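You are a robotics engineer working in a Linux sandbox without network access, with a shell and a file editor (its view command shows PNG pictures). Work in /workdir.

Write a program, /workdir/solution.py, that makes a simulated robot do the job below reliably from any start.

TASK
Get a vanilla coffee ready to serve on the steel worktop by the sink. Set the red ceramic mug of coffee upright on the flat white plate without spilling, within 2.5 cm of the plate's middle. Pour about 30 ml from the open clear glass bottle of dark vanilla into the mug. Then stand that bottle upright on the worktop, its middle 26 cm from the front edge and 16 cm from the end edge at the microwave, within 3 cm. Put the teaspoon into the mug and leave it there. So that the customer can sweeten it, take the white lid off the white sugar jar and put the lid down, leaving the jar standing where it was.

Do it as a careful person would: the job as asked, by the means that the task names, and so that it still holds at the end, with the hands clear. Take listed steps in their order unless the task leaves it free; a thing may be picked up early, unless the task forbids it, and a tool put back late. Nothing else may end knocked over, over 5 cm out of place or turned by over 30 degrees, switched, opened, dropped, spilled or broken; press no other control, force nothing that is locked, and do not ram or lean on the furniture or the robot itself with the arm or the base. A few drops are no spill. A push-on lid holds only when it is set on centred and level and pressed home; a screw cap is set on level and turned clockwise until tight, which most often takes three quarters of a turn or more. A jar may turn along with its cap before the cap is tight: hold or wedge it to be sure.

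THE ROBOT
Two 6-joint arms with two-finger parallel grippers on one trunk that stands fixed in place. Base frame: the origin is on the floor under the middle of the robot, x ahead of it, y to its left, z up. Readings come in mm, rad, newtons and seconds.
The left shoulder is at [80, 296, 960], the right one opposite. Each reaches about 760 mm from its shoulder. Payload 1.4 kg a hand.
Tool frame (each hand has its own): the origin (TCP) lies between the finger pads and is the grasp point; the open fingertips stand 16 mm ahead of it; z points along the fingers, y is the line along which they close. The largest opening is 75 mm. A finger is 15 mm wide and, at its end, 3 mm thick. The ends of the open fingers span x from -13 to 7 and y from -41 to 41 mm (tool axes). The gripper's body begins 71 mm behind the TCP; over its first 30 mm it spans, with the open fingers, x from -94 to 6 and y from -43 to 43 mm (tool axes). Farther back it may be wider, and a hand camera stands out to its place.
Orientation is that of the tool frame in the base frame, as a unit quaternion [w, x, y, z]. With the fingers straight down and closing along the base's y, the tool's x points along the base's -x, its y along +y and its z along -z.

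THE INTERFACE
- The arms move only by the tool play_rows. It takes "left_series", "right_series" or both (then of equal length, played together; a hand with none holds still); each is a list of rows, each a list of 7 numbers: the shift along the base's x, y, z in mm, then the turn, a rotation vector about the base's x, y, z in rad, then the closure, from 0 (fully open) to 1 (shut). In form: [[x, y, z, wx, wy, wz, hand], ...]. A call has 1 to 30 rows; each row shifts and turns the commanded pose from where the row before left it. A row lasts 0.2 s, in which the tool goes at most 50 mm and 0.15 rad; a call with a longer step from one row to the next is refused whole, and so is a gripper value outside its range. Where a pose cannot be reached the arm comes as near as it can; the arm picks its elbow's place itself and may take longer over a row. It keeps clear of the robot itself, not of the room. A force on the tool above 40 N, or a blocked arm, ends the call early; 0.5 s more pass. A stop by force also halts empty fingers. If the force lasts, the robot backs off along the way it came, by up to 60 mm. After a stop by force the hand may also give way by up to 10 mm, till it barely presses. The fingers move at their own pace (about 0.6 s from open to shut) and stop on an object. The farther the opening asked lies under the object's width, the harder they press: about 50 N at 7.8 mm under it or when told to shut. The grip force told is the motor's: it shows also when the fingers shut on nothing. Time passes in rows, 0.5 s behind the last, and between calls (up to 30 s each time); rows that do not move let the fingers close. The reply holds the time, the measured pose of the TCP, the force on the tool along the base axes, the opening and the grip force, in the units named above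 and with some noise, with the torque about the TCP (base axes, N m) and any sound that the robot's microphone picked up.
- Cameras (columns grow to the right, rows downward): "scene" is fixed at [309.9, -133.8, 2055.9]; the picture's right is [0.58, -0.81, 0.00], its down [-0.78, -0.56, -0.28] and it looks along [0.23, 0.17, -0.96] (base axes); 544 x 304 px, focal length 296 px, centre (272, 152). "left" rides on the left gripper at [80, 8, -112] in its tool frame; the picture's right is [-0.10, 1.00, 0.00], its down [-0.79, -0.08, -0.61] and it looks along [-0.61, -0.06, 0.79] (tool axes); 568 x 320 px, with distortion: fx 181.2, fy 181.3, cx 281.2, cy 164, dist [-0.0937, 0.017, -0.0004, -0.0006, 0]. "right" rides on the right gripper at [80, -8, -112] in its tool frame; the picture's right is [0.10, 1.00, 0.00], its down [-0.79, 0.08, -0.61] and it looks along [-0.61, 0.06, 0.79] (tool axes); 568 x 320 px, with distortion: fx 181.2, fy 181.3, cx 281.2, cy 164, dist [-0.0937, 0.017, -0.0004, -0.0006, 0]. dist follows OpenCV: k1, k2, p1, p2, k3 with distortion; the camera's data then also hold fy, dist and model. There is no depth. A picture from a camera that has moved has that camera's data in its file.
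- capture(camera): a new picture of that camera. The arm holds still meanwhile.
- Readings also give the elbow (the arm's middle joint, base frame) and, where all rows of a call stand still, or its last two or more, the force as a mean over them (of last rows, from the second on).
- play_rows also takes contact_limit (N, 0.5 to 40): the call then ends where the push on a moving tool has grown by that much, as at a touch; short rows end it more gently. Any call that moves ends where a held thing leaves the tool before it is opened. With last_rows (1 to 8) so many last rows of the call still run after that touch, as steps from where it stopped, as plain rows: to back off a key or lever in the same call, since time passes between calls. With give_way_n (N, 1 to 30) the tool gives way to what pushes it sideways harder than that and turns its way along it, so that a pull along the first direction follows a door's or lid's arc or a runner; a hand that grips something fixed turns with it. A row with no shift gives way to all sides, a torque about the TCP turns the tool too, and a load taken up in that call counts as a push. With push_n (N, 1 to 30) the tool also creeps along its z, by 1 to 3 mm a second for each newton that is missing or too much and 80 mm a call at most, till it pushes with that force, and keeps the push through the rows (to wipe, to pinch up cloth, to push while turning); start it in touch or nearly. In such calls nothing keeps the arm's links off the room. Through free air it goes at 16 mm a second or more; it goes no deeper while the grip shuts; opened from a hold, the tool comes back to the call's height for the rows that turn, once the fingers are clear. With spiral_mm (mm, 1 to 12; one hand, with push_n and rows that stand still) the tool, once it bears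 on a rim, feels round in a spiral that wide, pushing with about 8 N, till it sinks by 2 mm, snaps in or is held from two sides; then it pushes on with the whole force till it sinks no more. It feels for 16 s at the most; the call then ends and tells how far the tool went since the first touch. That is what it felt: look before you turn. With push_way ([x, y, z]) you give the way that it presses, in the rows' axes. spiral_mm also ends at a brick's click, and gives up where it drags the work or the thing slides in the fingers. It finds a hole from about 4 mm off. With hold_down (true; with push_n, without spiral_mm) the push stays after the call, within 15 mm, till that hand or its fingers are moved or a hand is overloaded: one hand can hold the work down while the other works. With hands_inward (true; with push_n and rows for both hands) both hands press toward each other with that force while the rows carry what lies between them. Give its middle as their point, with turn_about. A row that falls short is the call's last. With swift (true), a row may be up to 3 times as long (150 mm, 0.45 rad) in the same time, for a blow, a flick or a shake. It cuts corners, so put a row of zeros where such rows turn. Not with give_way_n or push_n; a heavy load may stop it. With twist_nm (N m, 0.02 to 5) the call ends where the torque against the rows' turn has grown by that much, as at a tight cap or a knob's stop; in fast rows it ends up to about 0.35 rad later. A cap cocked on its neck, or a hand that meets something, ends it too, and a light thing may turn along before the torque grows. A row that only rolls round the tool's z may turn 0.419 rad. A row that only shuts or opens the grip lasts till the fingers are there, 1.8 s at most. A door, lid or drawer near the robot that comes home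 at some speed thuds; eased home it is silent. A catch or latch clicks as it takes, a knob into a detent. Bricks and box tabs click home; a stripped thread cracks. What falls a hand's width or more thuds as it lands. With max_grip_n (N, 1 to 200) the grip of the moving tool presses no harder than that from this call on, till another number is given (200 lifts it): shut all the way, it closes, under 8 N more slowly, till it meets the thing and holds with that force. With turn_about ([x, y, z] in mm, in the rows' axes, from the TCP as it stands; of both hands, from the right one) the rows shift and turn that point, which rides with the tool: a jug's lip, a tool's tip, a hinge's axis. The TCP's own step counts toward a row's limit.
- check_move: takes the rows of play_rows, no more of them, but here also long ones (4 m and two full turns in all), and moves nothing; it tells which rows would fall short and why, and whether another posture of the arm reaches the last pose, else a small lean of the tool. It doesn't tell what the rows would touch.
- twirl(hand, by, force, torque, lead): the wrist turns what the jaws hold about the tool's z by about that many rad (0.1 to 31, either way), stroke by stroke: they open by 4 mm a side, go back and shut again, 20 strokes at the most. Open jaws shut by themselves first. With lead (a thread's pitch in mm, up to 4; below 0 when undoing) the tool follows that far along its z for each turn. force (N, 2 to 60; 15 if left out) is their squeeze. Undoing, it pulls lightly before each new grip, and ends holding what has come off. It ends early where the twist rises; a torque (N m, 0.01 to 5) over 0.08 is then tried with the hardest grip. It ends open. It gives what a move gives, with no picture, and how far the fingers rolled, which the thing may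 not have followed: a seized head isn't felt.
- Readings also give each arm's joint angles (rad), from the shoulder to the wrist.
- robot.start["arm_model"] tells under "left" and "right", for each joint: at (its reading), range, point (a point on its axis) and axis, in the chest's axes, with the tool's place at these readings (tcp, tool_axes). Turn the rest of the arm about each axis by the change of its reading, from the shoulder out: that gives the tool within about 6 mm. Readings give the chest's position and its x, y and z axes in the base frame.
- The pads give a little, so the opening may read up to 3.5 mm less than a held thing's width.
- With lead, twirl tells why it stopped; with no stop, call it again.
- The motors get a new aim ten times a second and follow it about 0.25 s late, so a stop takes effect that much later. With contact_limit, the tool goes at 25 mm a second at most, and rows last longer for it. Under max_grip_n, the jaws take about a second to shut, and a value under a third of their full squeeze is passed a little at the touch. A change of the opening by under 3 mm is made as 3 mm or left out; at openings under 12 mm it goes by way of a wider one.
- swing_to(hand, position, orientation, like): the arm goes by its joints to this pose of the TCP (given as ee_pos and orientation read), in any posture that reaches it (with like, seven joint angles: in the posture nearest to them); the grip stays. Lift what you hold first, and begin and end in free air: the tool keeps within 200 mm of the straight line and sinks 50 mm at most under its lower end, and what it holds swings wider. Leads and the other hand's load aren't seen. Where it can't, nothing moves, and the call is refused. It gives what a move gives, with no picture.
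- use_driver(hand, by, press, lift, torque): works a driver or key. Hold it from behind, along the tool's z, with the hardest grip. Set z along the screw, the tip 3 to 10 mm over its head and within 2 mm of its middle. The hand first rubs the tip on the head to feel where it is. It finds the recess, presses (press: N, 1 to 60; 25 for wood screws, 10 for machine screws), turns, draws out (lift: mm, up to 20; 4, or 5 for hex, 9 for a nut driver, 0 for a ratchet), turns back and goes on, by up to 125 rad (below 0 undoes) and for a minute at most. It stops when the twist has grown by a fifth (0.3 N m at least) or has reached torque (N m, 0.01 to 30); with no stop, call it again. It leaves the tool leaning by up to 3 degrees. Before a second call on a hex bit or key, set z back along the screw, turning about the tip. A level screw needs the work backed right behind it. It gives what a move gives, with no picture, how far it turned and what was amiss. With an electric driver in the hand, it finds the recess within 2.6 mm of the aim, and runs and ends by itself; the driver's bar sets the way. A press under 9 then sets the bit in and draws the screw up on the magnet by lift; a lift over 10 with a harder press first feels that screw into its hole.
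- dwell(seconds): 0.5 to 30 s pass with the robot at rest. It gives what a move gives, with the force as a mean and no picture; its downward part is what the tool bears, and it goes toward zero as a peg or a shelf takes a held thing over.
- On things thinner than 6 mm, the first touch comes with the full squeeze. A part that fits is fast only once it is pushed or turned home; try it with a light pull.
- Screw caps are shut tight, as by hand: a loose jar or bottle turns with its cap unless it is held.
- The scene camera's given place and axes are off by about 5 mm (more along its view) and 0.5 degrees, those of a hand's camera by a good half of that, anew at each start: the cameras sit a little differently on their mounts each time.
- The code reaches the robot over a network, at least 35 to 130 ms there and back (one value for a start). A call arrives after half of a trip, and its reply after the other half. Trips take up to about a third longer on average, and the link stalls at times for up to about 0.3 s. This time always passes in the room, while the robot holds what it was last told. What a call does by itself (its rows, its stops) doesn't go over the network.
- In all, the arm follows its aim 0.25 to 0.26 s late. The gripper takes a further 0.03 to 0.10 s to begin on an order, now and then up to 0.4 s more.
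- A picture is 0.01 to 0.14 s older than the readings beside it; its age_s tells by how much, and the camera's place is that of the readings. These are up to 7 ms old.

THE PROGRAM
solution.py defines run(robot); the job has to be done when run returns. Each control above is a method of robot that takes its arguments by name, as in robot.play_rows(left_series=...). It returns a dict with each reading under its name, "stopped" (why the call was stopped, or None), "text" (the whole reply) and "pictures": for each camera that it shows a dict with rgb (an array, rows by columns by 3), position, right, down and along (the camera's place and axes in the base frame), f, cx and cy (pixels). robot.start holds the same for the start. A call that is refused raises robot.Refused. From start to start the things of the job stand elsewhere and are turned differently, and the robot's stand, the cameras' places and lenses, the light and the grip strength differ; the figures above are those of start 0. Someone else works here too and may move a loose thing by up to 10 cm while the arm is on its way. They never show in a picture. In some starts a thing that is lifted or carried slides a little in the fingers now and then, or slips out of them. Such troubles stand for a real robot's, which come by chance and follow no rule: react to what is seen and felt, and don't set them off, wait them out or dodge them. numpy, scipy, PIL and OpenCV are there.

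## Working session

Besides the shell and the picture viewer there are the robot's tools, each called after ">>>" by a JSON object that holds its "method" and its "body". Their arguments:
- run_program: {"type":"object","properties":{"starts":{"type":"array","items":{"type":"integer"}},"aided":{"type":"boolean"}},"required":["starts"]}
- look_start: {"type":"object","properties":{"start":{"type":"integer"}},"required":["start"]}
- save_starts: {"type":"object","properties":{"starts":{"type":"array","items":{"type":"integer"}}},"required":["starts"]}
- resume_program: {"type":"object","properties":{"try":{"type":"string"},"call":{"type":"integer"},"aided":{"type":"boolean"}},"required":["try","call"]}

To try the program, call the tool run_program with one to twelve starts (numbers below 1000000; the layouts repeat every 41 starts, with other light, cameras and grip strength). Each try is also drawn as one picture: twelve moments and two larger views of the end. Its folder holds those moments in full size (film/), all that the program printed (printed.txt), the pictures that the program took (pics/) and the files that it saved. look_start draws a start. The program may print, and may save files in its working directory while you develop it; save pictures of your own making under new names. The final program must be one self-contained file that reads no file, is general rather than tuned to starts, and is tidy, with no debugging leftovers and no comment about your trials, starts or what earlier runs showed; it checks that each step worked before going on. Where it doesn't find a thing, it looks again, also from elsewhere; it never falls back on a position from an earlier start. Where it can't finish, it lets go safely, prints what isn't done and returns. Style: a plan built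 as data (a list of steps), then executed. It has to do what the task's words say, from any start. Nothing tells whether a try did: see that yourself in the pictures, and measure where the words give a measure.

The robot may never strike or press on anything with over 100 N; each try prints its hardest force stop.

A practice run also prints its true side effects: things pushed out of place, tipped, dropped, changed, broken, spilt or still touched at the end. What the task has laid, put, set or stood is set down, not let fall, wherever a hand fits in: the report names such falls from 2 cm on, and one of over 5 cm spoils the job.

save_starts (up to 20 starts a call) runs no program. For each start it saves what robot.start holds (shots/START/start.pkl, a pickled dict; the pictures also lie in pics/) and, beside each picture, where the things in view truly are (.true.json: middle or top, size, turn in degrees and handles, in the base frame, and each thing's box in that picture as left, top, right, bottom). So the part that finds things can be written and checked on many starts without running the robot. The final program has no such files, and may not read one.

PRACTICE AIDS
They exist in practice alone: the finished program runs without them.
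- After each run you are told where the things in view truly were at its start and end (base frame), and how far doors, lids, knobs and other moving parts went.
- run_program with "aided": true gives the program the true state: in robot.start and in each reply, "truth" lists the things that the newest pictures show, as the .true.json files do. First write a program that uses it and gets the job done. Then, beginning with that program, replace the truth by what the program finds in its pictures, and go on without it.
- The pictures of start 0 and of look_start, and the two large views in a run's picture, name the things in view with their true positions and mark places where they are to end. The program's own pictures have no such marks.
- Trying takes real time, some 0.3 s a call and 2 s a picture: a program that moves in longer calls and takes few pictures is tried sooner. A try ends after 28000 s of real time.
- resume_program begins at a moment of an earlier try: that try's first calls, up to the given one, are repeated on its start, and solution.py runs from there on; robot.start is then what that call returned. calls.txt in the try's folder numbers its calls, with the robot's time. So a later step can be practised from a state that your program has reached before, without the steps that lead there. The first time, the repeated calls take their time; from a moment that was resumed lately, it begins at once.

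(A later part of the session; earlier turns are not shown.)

View /workdir/v/a.png

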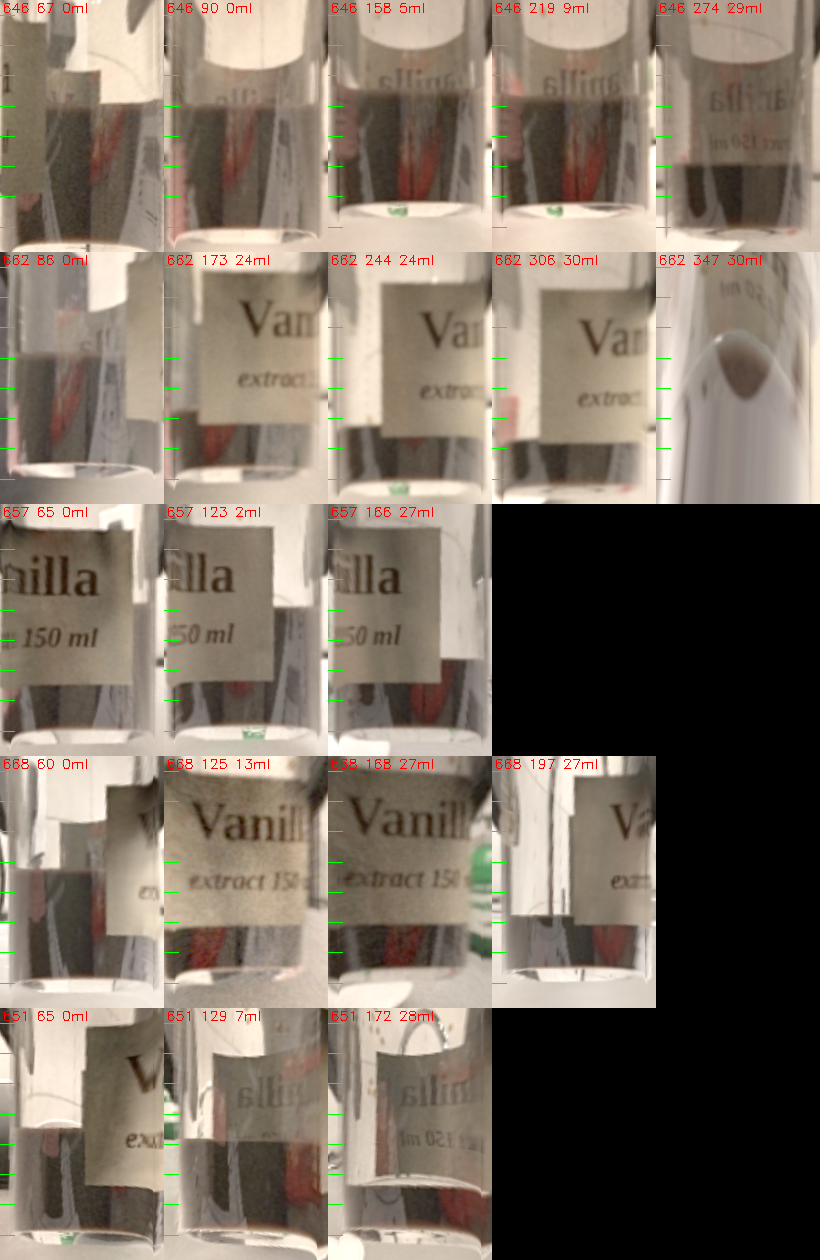

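```bash
cd /workdir && cat src/c_see.py
```

```text
# ---------------------------------------------------------------- pictures

TOP = 910.0     # the worktop's height


class Camera:
    """A camera and its errors: its turn and shift on the mount, then its arm's joint offsets."""

    def __init__(self, name, arm=None):
        self.name, self.arm = name, arm
        self.spread = np.array([0.2] * 3 + [2] * 3 + [0.6, 0.7, 0.9, 2, 2.5, 3] if arm else
                               [0.4] * 3 + [4, 4, 8])
        self.errors = np.zeros(len(self.spread))

    def correct(self, change):
        self.errors = self.errors + change
        if self.arm:
            self.arm.offsets = self.errors[6:]

    def locate(self, told):
        """The true pose for a told one, and how each error turns it and shifts it."""
        frames = []
        if self.arm:
            read = solve_joints(self.name, told @ inv(self.arm.mount))[0]
            frames = joint_frames(self.name, read + self.arm.misreading(read))
            told = frames[-1] @ self.arm.mount
        pose = told @ shift(*self.errors[3:6]) @ twist(self.errors[:3])
        axes = [frame[:3, axis] for frame, axis in zip(frames, JOINT_AXES)]
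        swings = [np.radians(np.cross(axis, origin(pose) - origin(frame)))
                  for axis, frame in zip(axes, frames)]
        return (pose, np.column_stack([pose[:3, :3], np.zeros((3, 3))] + axes),
                np.column_stack([np.zeros((3, 3)), pose[:3, :3]] + swings))


class View:
    """One picture with its camera's pose, its edges and its colours."""

    def __init__(self, camera, picture, screens):
        self.camera, self.told = camera, camera_pose(picture)
        self.focal = np.array([picture["f"], picture.get("fy", picture["f"])])
        self.centre = np.array([picture["cx"], picture["cy"]])
        self.lens = np.array(picture.get("dist", np.zeros(5)), float)
        self.rgb = picture["rgb"].astype(np.float32)
        self.height, self.width = self.rgb.shape[:2]
        self.locate()
        self.rays = self.pixel_rays(4)
        self.screened = self.range_map(screens)
        self.edges, self.colours = edge_map(self.rgb), colour_maps(self.rgb)
        self.segments = self.lines()
        self.shadows = {}       # the range maps of what may hide other things

    def locate(self):
        self.pose, self.turns, self.shifts = self.camera.locate(self.told)

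    def pixel_rays(self, step):
        rows, across = np.mgrid[:self.height:step, :self.width:step] + (step - 1) / 2
        matrix = np.column_stack([np.vstack([np.diag(self.focal), (0, 0)]), (*self.centre, 1)])
        flat = cv2.undistortPointsIter(columns(across, rows).reshape(-1, 1, 2), matrix, self.lens,
                                       None, None, (cv2.TERM_CRITERIA_COUNT, 30, 0))
        rays = columns(*flat.reshape(*rows.shape, 2).transpose(2, 0, 1), 1)
        return rays / norm(rays, axis=-1, keepdims=True)

    def range_map(self, balls):
        """For every fourth pixel, how far it is to the nearest of the balls."""
        balls = placed(inv(self.pose), balls)
        balls = balls[norm(balls[:, :3], axis=1) > balls[:, 3] + 10]
        along = self.rays @ balls[:, :3].T
        hit = (along > 0) & ((balls[:, :3] ** 2).sum(1) - along ** 2 < (balls[:, 3] + 3) ** 2)
        ranges = np.where(hit, along, 1e4).min(-1, initial=1e4).astype(np.float32)
        return cv2.erode(cv2.morphologyEx(ranges, cv2.MORPH_OPEN, np.ones((5, 5))), np.ones((2, 2)))

    def project(self, points):
        """The pixel columns and rows of points that are given in the camera's frame."""
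        depth = np.maximum(points[..., 2], 1)
        x, y = np.clip(points[..., 0] / depth, -4, 4), np.clip(points[..., 1] / depth, -4, 4)
        k1, k2, p1, p2, k3 = self.lens
        square = x * x + y * y
        gain = 1 + square * (k1 + square * (k2 + square * k3)) + 2 * (p1 * y + p2 * x)
        return (self.focal[0] * (x * gain + p2 * square) + self.centre[0],
                self.focal[1] * (y * gain + p1 * square) + self.centre[1])

    def shows(self, points, across, rows, ranges):
        inside = (across > 2) & (across < self.width - 3) & (rows > 2) & (rows < self.height - 3)
        screen = ranges[np.clip(rows / 4, 0, ranges.shape[0] - 1).astype(int),
                        np.clip(across / 4, 0, ranges.shape[1] - 1).astype(int)]
        return inside & (points[..., 2] > 20) & (screen ** 2 > np.einsum("...i,...i", points, points))

    def lines(self):
        """The straight edges: their planes' normals, their middles' rays, their lengths in px."""
        focal = 1.1 * self.focal[0]
        half = np.array([self.width, self.height]) * (0.67 if self.lens.any() else 0.55)
        rows, across = np.mgrid[-half[1]:half[1], -half[0]:half[0]]
        grey = sampled(cv2.GaussianBlur(self.rgb.mean(2), (0, 0), 0.5),
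                       *self.project(columns(across, rows, focal)))
        light = np.log(grey + 25)
        detail = np.tanh(4 * (light - cv2.GaussianBlur(light, (0, 0), 6)))
        found = cv2.createLineSegmentDetector().detect((128 + 126 * detail).astype(np.uint8))[0]
        ends = (np.zeros((0, 2, 2)) if found is None else found.reshape(-1, 2, 2)) - half
        lengths = norm(ends[:, 0] - ends[:, 1], axis=1)
        rays = columns(ends[..., 0], ends[..., 1], focal)
        middles = rays.mean(1) / norm(rays.mean(1), axis=1, keepdims=True)
        normals = np.cross(rays[:, 0], rays[:, 1])
        keep = (lengths > 12) & self.shows(5000 * middles, *self.project(5000 * middles), self.screened)
        return normals[keep] / norm(normals[keep], axis=1, keepdims=True), middles[keep], lengths[keep]

    def squareness(self, slack):
        """The turn by which the straight edges miss the base's axes, and how firmly they tell it."""
        normals, middles, lengths = self.segments
        normals = normals @ self.pose[:3, :3].T
        sines = np.sqrt(np.maximum(1 - (middles @ self.pose[:3, :3].T) ** 2, 0.05))
        line, axis = np.arange(len(normals)), np.abs(normals / sines).argmin(1)
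        miss = np.degrees(normals / sines)[line, axis]
        slope = np.cross(normals, np.eye(3)[axis]) / sines[line, axis, None]
        weight = (np.minimum(lengths, 120) / 19 / (1 + (miss / np.hypot(slack, 15 / lengths)) ** 2)) ** 2
        doubt = inv(slope.T @ (slope * weight[:, None]) + 1e-6 * np.eye(3))
        return doubt @ slope.T @ (weight * miss), inv(doubt + 0.25 ** 2 * np.eye(3))


def sampled(image, across, rows):
    """The image's values at a two-dimensional array of places."""
    return cv2.remap(image, across.astype(np.float32), rows.astype(np.float32),
                     cv2.INTER_LINEAR, borderMode=cv2.BORDER_REPLICATE)


def edge_map(rgb):
    """Per pixel, the edge's strength times (cos, sin) of twice its normal's angle."""
    light = np.log(cv2.GaussianBlur(rgb, (0, 0), 0.6) + 20)
    dx, dy = (cv2.Scharr(light, cv2.CV_32F, *order) / 32 for order in ((1, 0), (0, 1)))
    doubled = np.dstack([(dx * dx - dy * dy).mean(2), (2 * dx * dy).mean(2)])
    strength = np.sqrt(norm(doubled, axis=2, keepdims=True)) + 1e-6
    sharp = doubled / (strength * (strength + 0.035))
    return 0.6 * sharp + 0.6 * cv2.GaussianBlur(sharp, (0, 0), 1.8)


def colour_maps(rgb):
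    """Per pixel, how well (0 to 1) it fits each colour's name."""
    smooth = cv2.GaussianBlur(rgb, (0, 0), 0.7) + 8
    level = smooth.mean(2)
    plain = (level > 50) & (level < 235)
    cast = np.median((smooth / level[..., None])[plain], axis=0) if plain.any() else np.ones(3)
    red, green, blue = np.log(smooth / cast.astype(np.float32)).transpose(2, 0, 1)
    light = np.log(level) - cv2.blur(np.log(level), (61, 61))
    speck = np.maximum(*(cv2.morphologyEx(np.log(level), kind, np.ones((13, 13)))
                         for kind in (cv2.MORPH_TOPHAT, cv2.MORPH_BLACKHAT)))

    def rising(value, low, high):
        return np.clip((value - low) / (high - low), 0, 1)

    tinted = rising(np.maximum(np.abs(red - green), np.abs(green - blue)), 0.12, 0.3)
    return {"red": rising(red - np.maximum(green, blue), 0.3, 0.7),
            "green": rising(green - np.maximum(red, blue), 0.15, 0.45),
            "beige": rising(green - blue, 0.04, 0.16) * (1 - rising(np.abs(red - green), 0.15, 0.3)),
            "white": rising(light, -0.3, 0.5) * (1 - tinted),
            "dark": rising(-light, 0.1, 0.8),
            "speck": cv2.GaussianBlur(rising(speck, 0.06, 0.25), (0, 0), 0.8)}


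# ---------------------------------------------------------------- the things' shapes

@dataclass(frozen=True)
class Round:
    """A thing that is round about its z, with its foot at z = 0."""
    profile: tuple          # (height, radius) from the foot up
    rims: tuple             # (height, radius) of circles that show from above
    bands: tuple            # (height, radius) of circles that show on the near side
    colour: str
    coloured: tuple         # between these heights
    weight: float = 0.0     # N

    @property
    def height(self):
        return self.profile[-1][0]

    @property
    def radius(self):
        return max(radius for _, radius in self.profile)

    def radius_at(self, height):
        return np.interp(height, *zip(*self.profile))

    def posts(self):
        """Upright cylinders that enclose it, as (x, y, top, radius)."""
        if self.profile[-1][1] < 0.5 * self.radius:     # it has a neck
            return columns(0, 0, (0.75 * self.height, self.height), (self.radius, 0.7 * self.radius))
        return columns(0, 0, [self.height], self.radius)

    def balls(self):
        """Balls that fill it."""
        size = min(self.radius, self.height / 2, 16)
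        balls = []
        for height in np.linspace(size, self.height - size, int(np.ceil(self.height / size / 1.5))):
            radius = self.radius_at(height + size / 2)
            for ring in np.arange(max(radius - size, 0), -1e-6, -2.5 * size):
                angles = np.linspace(0, 360, int(ring / 3.5) + 1, endpoint=False)
                balls.append(columns(ring * cos(angles), ring * sin(angles), height, min(size, radius)))
        return np.vstack(balls)

    def outline(self, eye, fine):
        """Points and tangents of the edges seen from the eye, and which of them face it."""
        toward, away, up = bearing(eye[:, :1], eye[:, 1:2]), norm(eye[:, :2], axis=1)[:, None], eye[:, 2:]
        parts = []
        count = int(self.height / 14 * fine) if self.height > 25 else 0
        heights = (np.arange(count) + 0.5) / max(count, 1) * self.height
        radii = self.radius_at(heights)
        slopes = (self.radius_at(heights + 2) - self.radius_at(heights - 2)) / 4
        graze = (radii + slopes * (up - heights)) / np.maximum(away, 1)
        for sign in (-1, 1):
            angle = toward + sign * np.degrees(np.arccos(np.clip(graze, -1, 1)))
            x, y = cos(angle), sin(angle)
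            parts.append((columns(radii * x, radii * y, heights), columns(slopes * x, slopes * y, 1),
                          np.abs(graze) < 0.95))
        for height, radius in self.rims + self.bands:
            count = int(np.clip(radius / 2.5, 8, 28) * fine)
            rim = (height, radius) in self.rims
            angle = np.linspace(-180, 180, count, endpoint=False) if rim else np.linspace(-70, 70, count // 2)
            x, y = cos(toward + angle), sin(toward + angle)
            facing = (away * cos(angle) > 1.3 * radius) | (rim & (up > height))
            parts.append((columns(radius * x, radius * y, height), columns(-y, x, 0), facing))
        return [np.concatenate(part, 1) for part in zip(*parts)]

    def patches(self, eye):
        """Points on its coloured surface, and points just beside it."""
        toward = bearing(eye[:, :1], eye[:, 1:2])
        if self.height < 25:
            heights, angles = combos([self.height], np.arange(0, 360, 45))
            on, off = 0.8 * self.radius, self.radius + 10
            beside = angles
        else:
            heights, angles = combos(np.linspace(*self.coloured, 3), [-40, -15, 15, 40])
            on, off = self.radius_at(heights), self.radius_at(heights) + 10
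            beside = 90 * np.sign(angles)
        return (columns(on * cos(toward + angles), on * sin(toward + angles), heights),
                columns(off * cos(toward + beside), off * sin(toward + beside), heights))


class Spoon:
    """The teaspoon: its bowl's middle is over the origin and its handle runs along -x."""
    # Along, half width and height of its edge, from the bowl's tip to the handle's end.
    edge = np.array([(22, 0, 10), (19, 7, 10), (10, 12.5, 9.5), (-3, 14.7, 9), (-16, 12.5, 9.5),
                     (-26, 5, 11.5), (-35, 2.7, 13), (-50, 3, 10.5), (-70, 3.3, 7), (-90, 4.2, 4),
                     (-112, 5.5, 2), (-118, 2, 2)], float)
    height, radius, colour, weight = 14, 15, "speck", 0.2

    def at(self, along):
        return np.array([np.interp(-along, -self.edge[:, 0], column) for column in self.edge.T]).T

    def posts(self):
        return np.array([(x, 0, 13, 8 if x < -20 else 15) for x in range(6, -118, -20)], float)

    def balls(self):
        along, width, height = self.at(np.array([12, 0, -12, *range(-28, -119, -11)])).T
        return columns(along, 0, np.maximum(height - 2, width * 0.8), np.maximum(width * 0.8, 4))

    def outline(self, eye, fine):
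        along = np.concatenate([np.linspace(21, -23, 6 * fine), np.linspace(-34, -114, 7 * fine)])
        sides = np.array([(1, 1, 1), (1, -1, 1)])[:, None]
        points = (self.at(along) * sides).reshape(-1, 3)
        tangents = ((self.at(along + 1) - self.at(along - 1)) * sides).reshape(-1, 3)
        return points, tangents / norm(tangents, axis=1)[:, None], np.ones((len(eye), len(points)))

    def patches(self, eye):
        on = [(16, 0), (7, 10), (7, -10), (-10, 10), (-10, -10), (-3, 0),
              (-35, 0), (-55, 0), (-75, 0), (-90, 0), (-102, 0), (-113, 0)]
        off = [(40, 0), (55, 0), (-138, 0), (-153, 0), (22, 30), (22, -30), (-20, 28), (-20, -28),
               (-60, 22), (-60, -22), (-105, 20), (-105, -20)]
        return (columns(along, across, self.at(along)[:, 2])
                for along, across in map(np.transpose, (on, off)))


JAR_BODY = ((0, 31), (5, 31.5), (42, 31.5), (57, 24.3), (85, 22.4), (118, 28.2))
SPOON_BOWL = Round(((0, 14), (7, 14)), (), (), "speck", (0, 7))
SHAPES = {
    "mug": Round(((0, 35), (6, 36), (95, 39.5)), ((95, 38),), ((1, 35),), "red", (15, 80), 4.8),
    "soap": Round(((0, 33), (123, 33), (141, 20), (153, 12), (190, 10)), (), ((0, 33),), "green", (8, 125)),
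    "plate": Round(((0, 70), (20, 100)), ((19.5, 100),), (), "white", (0, 20)),
    "jar": Round(JAR_BODY + ((119.5, 33), (145, 33)), ((144.5, 32.5),), ((0, 31), (119.5, 33)),
                 None, (90, 140), 2.2),
    "bowl": Round(((0, 36), (8, 36), (33, 62.5), (50, 69.5), (66, 75.5)), ((66, 75.5),), ((0, 36),),
                  None, (35, 62)),
    "bottle": Round(((0, 23.5), (4, 24.5), (90, 24.5), (110, 22), (128, 15), (140, 11.5), (154, 11.5)),
                    ((154, 11),), ((1, 23.5), (18.5, 24.5), (70, 24.5)), "beige", (25, 64), 2.1),
    "spoon": Spoon(),
    "cap": Round(((0, 14.5), (16, 14.5)), ((16, 14.5),), ((0, 14.5),), "dark", (0, 16)),
    "open jar": Round(JAR_BODY + ((135, 28.5),), ((135, 28),), ((0, 31),), None, (0, 0), 2.0),
    "lid": Round(((0, 33), (25.5, 33)), ((25, 32.5),), ((0, 33),), "white", (5, 22), 0.2),
}
MUG_RIM, MUG_FLOOR, PLATE_FLOOR, LID_SEAT = 95.0, 7.0, 9.0, 119.5      # heights
HANDLE_POSTS = np.array([(50, 0, 88, 11), (66, 0, 88, 11)], float)      # in the mug's frame
HANDLE_BALLS = columns((50, 66, 70, 62, 47), 0, (80, 72, 55, 36, 26), 9)


def eye_in(local):
    """Where the camera is in a thing's frame, given that frame's poses in the camera's."""
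    return -np.einsum("nij,ni->nj", local[:, :3, :3], origin(local))


def colour_fit(view, shape, poses, ranges):
    """How much better the shape's colour fits on it than beside it (up to 1), at each pose."""
    if not shape.colour:
        return np.zeros(len(poses))
    local = inv(view.pose) @ poses
    on, off = (placed(local, patch) for patch in shape.patches(eye_in(local)))
    colour, pixels = view.colours[shape.colour], view.project(on)
    contrast = sampled(colour, *pixels) - sampled(colour, *view.project(off))
    return (contrast * view.shows(on, *pixels, ranges)).mean(1)


def edge_fit(view, shape, poses, ranges, fine=1):
    """The share of the shape's outline that lies on edges, and the share that would show."""
    local = inv(view.pose) @ poses
    points, tangents, facing = shape.outline(eye_in(local), fine)
    ahead, points = placed(local, points + tangents), placed(local, points)
    across, rows = view.project(points)
    dx, dy = np.subtract(view.project(ahead), (across, rows))
    edge = sampled(view.edges, across, rows)
    fit = (edge[..., 0] * (dy * dy - dx * dx) - edge[..., 1] * 2 * dx * dy) / (dx * dx + dy * dy + 1e-9)
    weight = facing * view.shows(points, across, rows, ranges) / np.maximum(facing.sum(1), 1)[:, None]
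    return (weight * fit).sum(1), weight.sum(1)


def best_fit(score, spread, rounds=6, count=120):
    """The parameters that score best, sought by narrowing a cloud of trials around zero."""
    random = np.random.default_rng(0)
    middle, cloud = np.zeros(len(spread)), np.diag(np.square(spread, dtype=float))
    for _ in range(rounds):
        trials = random.multivariate_normal(middle, cloud, count)
        best = trials[np.argsort(-score(trials))[:count // 8]]
        cloud = 0.8 * (best - middle).T @ (best - middle) / len(best) + 0.03 * cloud
        middle = best.mean(0)
    return middle


def worktop_edge(views, axis, places, span):
    """Where the plain worktop begins, going inward through the places along x or y (axis 0, 1)."""
    along, inward = np.meshgrid(np.linspace(*span, 80), places, indexing="ij")
    grid = columns(inward, along, TOP) if axis == 0 else columns(along, inward, TOP)
    votes = np.zeros(len(places))
    for view in views:
        points = placed(inv(view.pose), grid)
        pixels = view.project(points)
        light = np.log(sampled(view.rgb, *pixels).mean(2) + 15)
        step = np.tanh(ndimage.gaussian_filter1d(light, 1.5, axis=1, order=1) / 0.03)
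        shown = view.shows(points, *pixels, view.screened)
        line = (step * shown).sum(0) / (shown.sum(0) + 15)
        beyond = np.roll(ndimage.maximum_filter1d(np.abs(line), 25), -20)
        votes += ndimage.gaussian_filter1d(np.maximum(np.maximum(line, -0.6 * line) - beyond, 0), 2)
    return places[votes.argmax()]


def bottle_wall(view, pose):
    """The fine pattern on the bottle's wall toward -x, in rows of 1 mm from 20 mm under its foot."""
    angle, height = np.meshgrid(np.arange(124, 237, 2), np.arange(-20, 86))
    points = placed(inv(view.pose) @ pose, columns(24.5 * cos(angle), 24.5 * sin(angle), height))
    light = np.log(sampled(view.rgb, *view.project(points)).mean(2) + 20)
    return light - cv2.GaussianBlur(light, (0, 0), 5)


def slide_between(before, after, low, high, most):
    """By how many mm what lay between two heights in one such pattern lies lower in another."""
    fits = cv2.matchTemplate(after, before[low + 20:high + 20, 10:-10], cv2.TM_CCOEFF_NORMED).max(1)
    slides = low + 20 - np.arange(len(fits))
    return slides[np.argmax(fits - np.abs(slides) / 500 - (np.abs(slides) > most))]


def mug_bore(depth):
    """The mug's inner radius at a depth under its rim."""
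    return 35.7 - 0.035 * depth


def coffee_depths(view, mug):
    """How far under the rim the dark coffee meets the pale far wall, all along it; NaN if hidden."""
    eye = origin(inv(mug) @ view.pose)
    depth, angle = np.meshgrid(np.arange(12, 75, 0.1), bearing(*-eye[:2]) + np.linspace(-60, 60, 61))
    wall = columns(mug_bore(depth) * cos(angle), mug_bore(depth) * sin(angle), MUG_RIM - depth)
    at_rim = wall + (eye - wall) * (depth / (eye[2] - wall[..., 2]))[..., None]
    points = placed(inv(view.pose) @ mug, wall)
    pixels = view.project(points)
    shown = (norm(at_rim[..., :2], axis=-1) < mug_bore(0) - 2) & view.shows(points, *pixels, view.screened)
    light = ndimage.gaussian_filter(sampled(view.rgb, *pixels).mean(2), (0.7, 3))
    mean = ndimage.uniform_filter1d(light, 40)
    above, below = np.roll(mean, 40, 1), np.roll(mean, -25, 1)
    edge = (light < 0.68 * above) & (below < 0.55 * above) & (depth > 20)
    edge &= ndimage.minimum_filter1d(shown, 60)
    return np.where(edge.any(1), depth[0, edge.argmax(1)], np.nan)


def coffee_gain(before, after):
    """How many ml lie between two readings of the coffee's depths; NaN if too little of it shows."""
    both = ~np.isnan(before + after)
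    if both.sum() < 8:
        return np.nan
    return np.median((np.pi * mug_bore((before + after) / 2) ** 2 * (before - after))[both]) / 1000
```

```bash
cd /workdir && rm -rf src_b030 && cp -r src src_b030 && cat src/a_geo.py
```

```text
"""Gets a vanilla coffee ready to serve: mug on the plate, vanilla, spoon, sugar jar opened.

Lengths are in mm and angles in degrees. A pose is a 4 x 4 matrix in the base frame, and
most functions take whole arrays of poses. A ball is a row (x, y, z, radius).
"""
from collections import Counter, namedtuple
from dataclasses import dataclass, replace
from functools import cache, partial
from itertools import accumulate, product

import cv2
import numpy as np
from numpy.linalg import inv, norm
from scipy import ndimage
from scipy.sparse import csr_array
from scipy.sparse.csgraph import dijkstra
from scipy.spatial.distance import cdist
from scipy.spatial.transform import Rotation


class Trouble(Exception):
    """Something did not go as planned; the step may be tried again."""


# ---------------------------------------------------------------- geometry

def sin(angle):
    return np.sin(np.radians(angle))


def cos(angle):
    return np.cos(np.radians(angle))


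def bearing(x, y):
    return np.degrees(np.arctan2(y, x))


def wrap(angle):
    return (angle + 180) % 360 - 180


def columns(*values):
    return np.stack(np.broadcast_arrays(*values), -1).astype(float)


def combos(*ranges):
    """Every combination of the ranges' values, as one flat array per range."""
    return [values.ravel() for values in np.meshgrid(*ranges, indexing="ij")]


def turn(axis, angle):
    """Poses that turn about x, y or z (axis 0, 1 or 2)."""
    pose = np.tile(np.eye(4), np.shape(angle) + (1, 1))
    i, j = (axis + 1) % 3, (axis + 2) % 3
    pose[..., i, i] = pose[..., j, j] = cos(angle)
    pose[..., j, i] = sin(angle)
    pose[..., i, j] = -sin(angle)
    return pose


def shift(x=0, y=0, z=0):
    offset = columns(x, y, z)
    pose = np.tile(np.eye(4), offset.shape[:-1] + (1, 1))
    pose[..., :3, 3] = offset
    return pose


def twist(vector):
    """The pose that turns by a rotation vector."""
    pose = np.eye(4)
    pose[:3, :3] = Rotation.from_rotvec(np.array(vector, float), degrees=True).as_matrix()
    return pose


def rotation_between(first, second):
    """The rotation vectors, about the base's axes, that lead from first to second."""
    change = second[..., :3, :3] @ first[..., :3, :3].swapaxes(-1, -2)
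    return Rotation.from_matrix(change).as_rotvec(degrees=True)


def origin(pose):
    return pose[..., :3, 3]


def apart(first, second):
    """The level distance between poses."""
    return norm((origin(first) - origin(second))[..., :2], axis=-1)


def heading(tool):
    """Which way a hand with level jaws faces."""
    return bearing(tool[..., 1, 1], -tool[..., 0, 1])


def placed(pose, points):
    """Points or balls that are given in a pose's frame, in the base frame."""
    moved = points[..., :3] @ pose[..., :3, :3].swapaxes(-1, -2) + pose[..., None, :3, 3]
    rest = np.broadcast_to(points[..., 3:], moved.shape[:-1] + (points.shape[-1] - 3,))
    return np.concatenate([moved, rest], -1)


def straight(first, second, count=9):
    """Poses evenly along the straight way from one pose to another."""
    spin, step = rotation_between(first, second), origin(second) - origin(first)
    shares = np.linspace(0, 1, count)
    poses = np.array([twist(share * spin) @ first for share in shares])
    poses[:, :3, 3] = origin(first) + shares[:, None] * step
    return poses


def aimed(yaw, pitch, roll=0):
    """Tool orientations: pitch 0 is level, 90 is down; at roll 0 the camera hangs below."""
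    return turn(2, yaw) @ turn(1, pitch) @ turn(0, roll) @ turn(1, 90)


# ---------------------------------------------------------------- the arms' build

SIDES = {"left": 1, "right": -1}
LOWEST = np.array([-147.8, -88.0, 17.0, -88.0, -88.0, -118.0])     # the elbow stays a little bent
HIGHEST = np.array([147.8, 118.0, 175.0, 88.0, 88.0, 118.0])
LINKS = (shift(), shift(20), shift(z=264) @ turn(1, -90), shift(245, 0, 60), shift(74), shift())
FLANGE = turn(1, 90) @ shift(44, 0, 166.3)
JOINT_AXES = (2, 1, 1, 1, 2, 0)
WIDEST = 75.0
NO_BALLS = np.zeros((0, 4))


def arm_base(side):
    return np.array([60.0, 300.0 * SIDES[side], 960.0])


def joint_frames(side, joints):
    """The poses of the six joints and of the tool."""
    frames = [shift(*arm_base(side))]
    for index, (link, axis) in enumerate(zip(LINKS, JOINT_AXES)):
        frames.append(frames[-1] @ link @ turn(axis, joints[..., index]))
    return frames[1:] + [frames[-1] @ FLANGE]


def tool_pose(side, joints):
    return joint_frames(side, joints)[-1]


def solve_joints(side, pose, offsets=0):
    """The joints for tool poses, and how far they lie inside their limits (below 0: no way)."""
    wrist = pose @ inv(FLANGE)
    x, y, z = np.moveaxis(origin(wrist) - arm_base(side), -1, 0)
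    swing = bearing(x, y)
    rest = turn(2, -swing) @ wrist
    pitch = bearing(rest[..., 0, 0], -rest[..., 2, 0])
    yaw = np.degrees(np.arcsin(np.clip(rest[..., 1, 0], -1, 1)))
    roll = bearing(rest[..., 1, 1], -rest[..., 1, 2])
    out, up = np.hypot(x, y) - 20 - 74 * cos(pitch), z + 74 * sin(pitch)
    upper, fore, span = 264, np.hypot(245, 60), np.hypot(out, up)
    bend = np.clip((upper ** 2 + span ** 2 - fore ** 2) / (2 * upper * span), -1, cos(4))
    shoulder = bearing(up, out) - np.degrees(np.arccos(bend))
    slope = bearing(out - upper * sin(shoulder), upper * cos(shoulder) - up) + bearing(245, 60)
    joints = columns(swing, shoulder, slope - shoulder + 90, pitch - slope, yaw, roll)
    room = np.minimum(joints - offsets - LOWEST, HIGHEST - joints + offsets).min(-1)
    return joints, np.minimum(room, upper + fore - span)


def finger_balls(opening):
    outline = [(5, 14, 3), (-4, 14, 3), (4, 0, 6), (-17, 0, 6), (2, -18, 10), (-15, -18, 10),
               (-33, -18, 10), (-1, -36, 16), (-25, -36, 16), (-48, -36, 16), (-70, -50, 14),
               (-89, -57, 14), (-5, -57, 24), (-38, -57, 24), (-10, -82, 30), (-48, -82, 30)]
    return np.array([(x, sign * (opening + thick) / 2, z, thick / 2 + 1)
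                     for sign in (-1, 1) for x, z, thick in outline])


def palm_balls(side):
    """The gripper's body, motor and camera, in the tool frame."""
    plate = [(x, y, -80, 13) for x in (-84, -57, -30, -4) for y in (-33, 0, 33)]
    motor = [(-44, 0, -110, 30), (-44, 0, -140, 32), (-44, 0, -166, 36), (-85, 0, -95, 15)]
    camera = [(86, 8 * SIDES[side], -124, 16), (50, 0, -126, 8), (20, 0, -126, 8)]
    return np.array(plate + motor + camera, float)


def arm_balls(side, joints, opening, extra=NO_BALLS):
    """Balls that fill the fingers, the palm, the links and whatever else rides on the tool."""
    frames = joint_frames(side, joints)
    upper = np.array([(0, 0, z, 40.0) for z in (90, 150, 210, 264)])
    fore = np.array([(x, 0, 55, 38.0) for x in (0, 50, 100, 150, 200, 245)])
    return np.concatenate([
        placed(frames[6], np.vstack([finger_balls(opening), palm_balls(side)])),
        placed(frames[1], upper), placed(frames[2], fore),
        placed(frames[3], np.array([(30, 0, 10, 38.0), (70, 0, 45, 38.0), (70, 0, 85, 40.0)])),
        placed(frames[6], extra)], -2)
```

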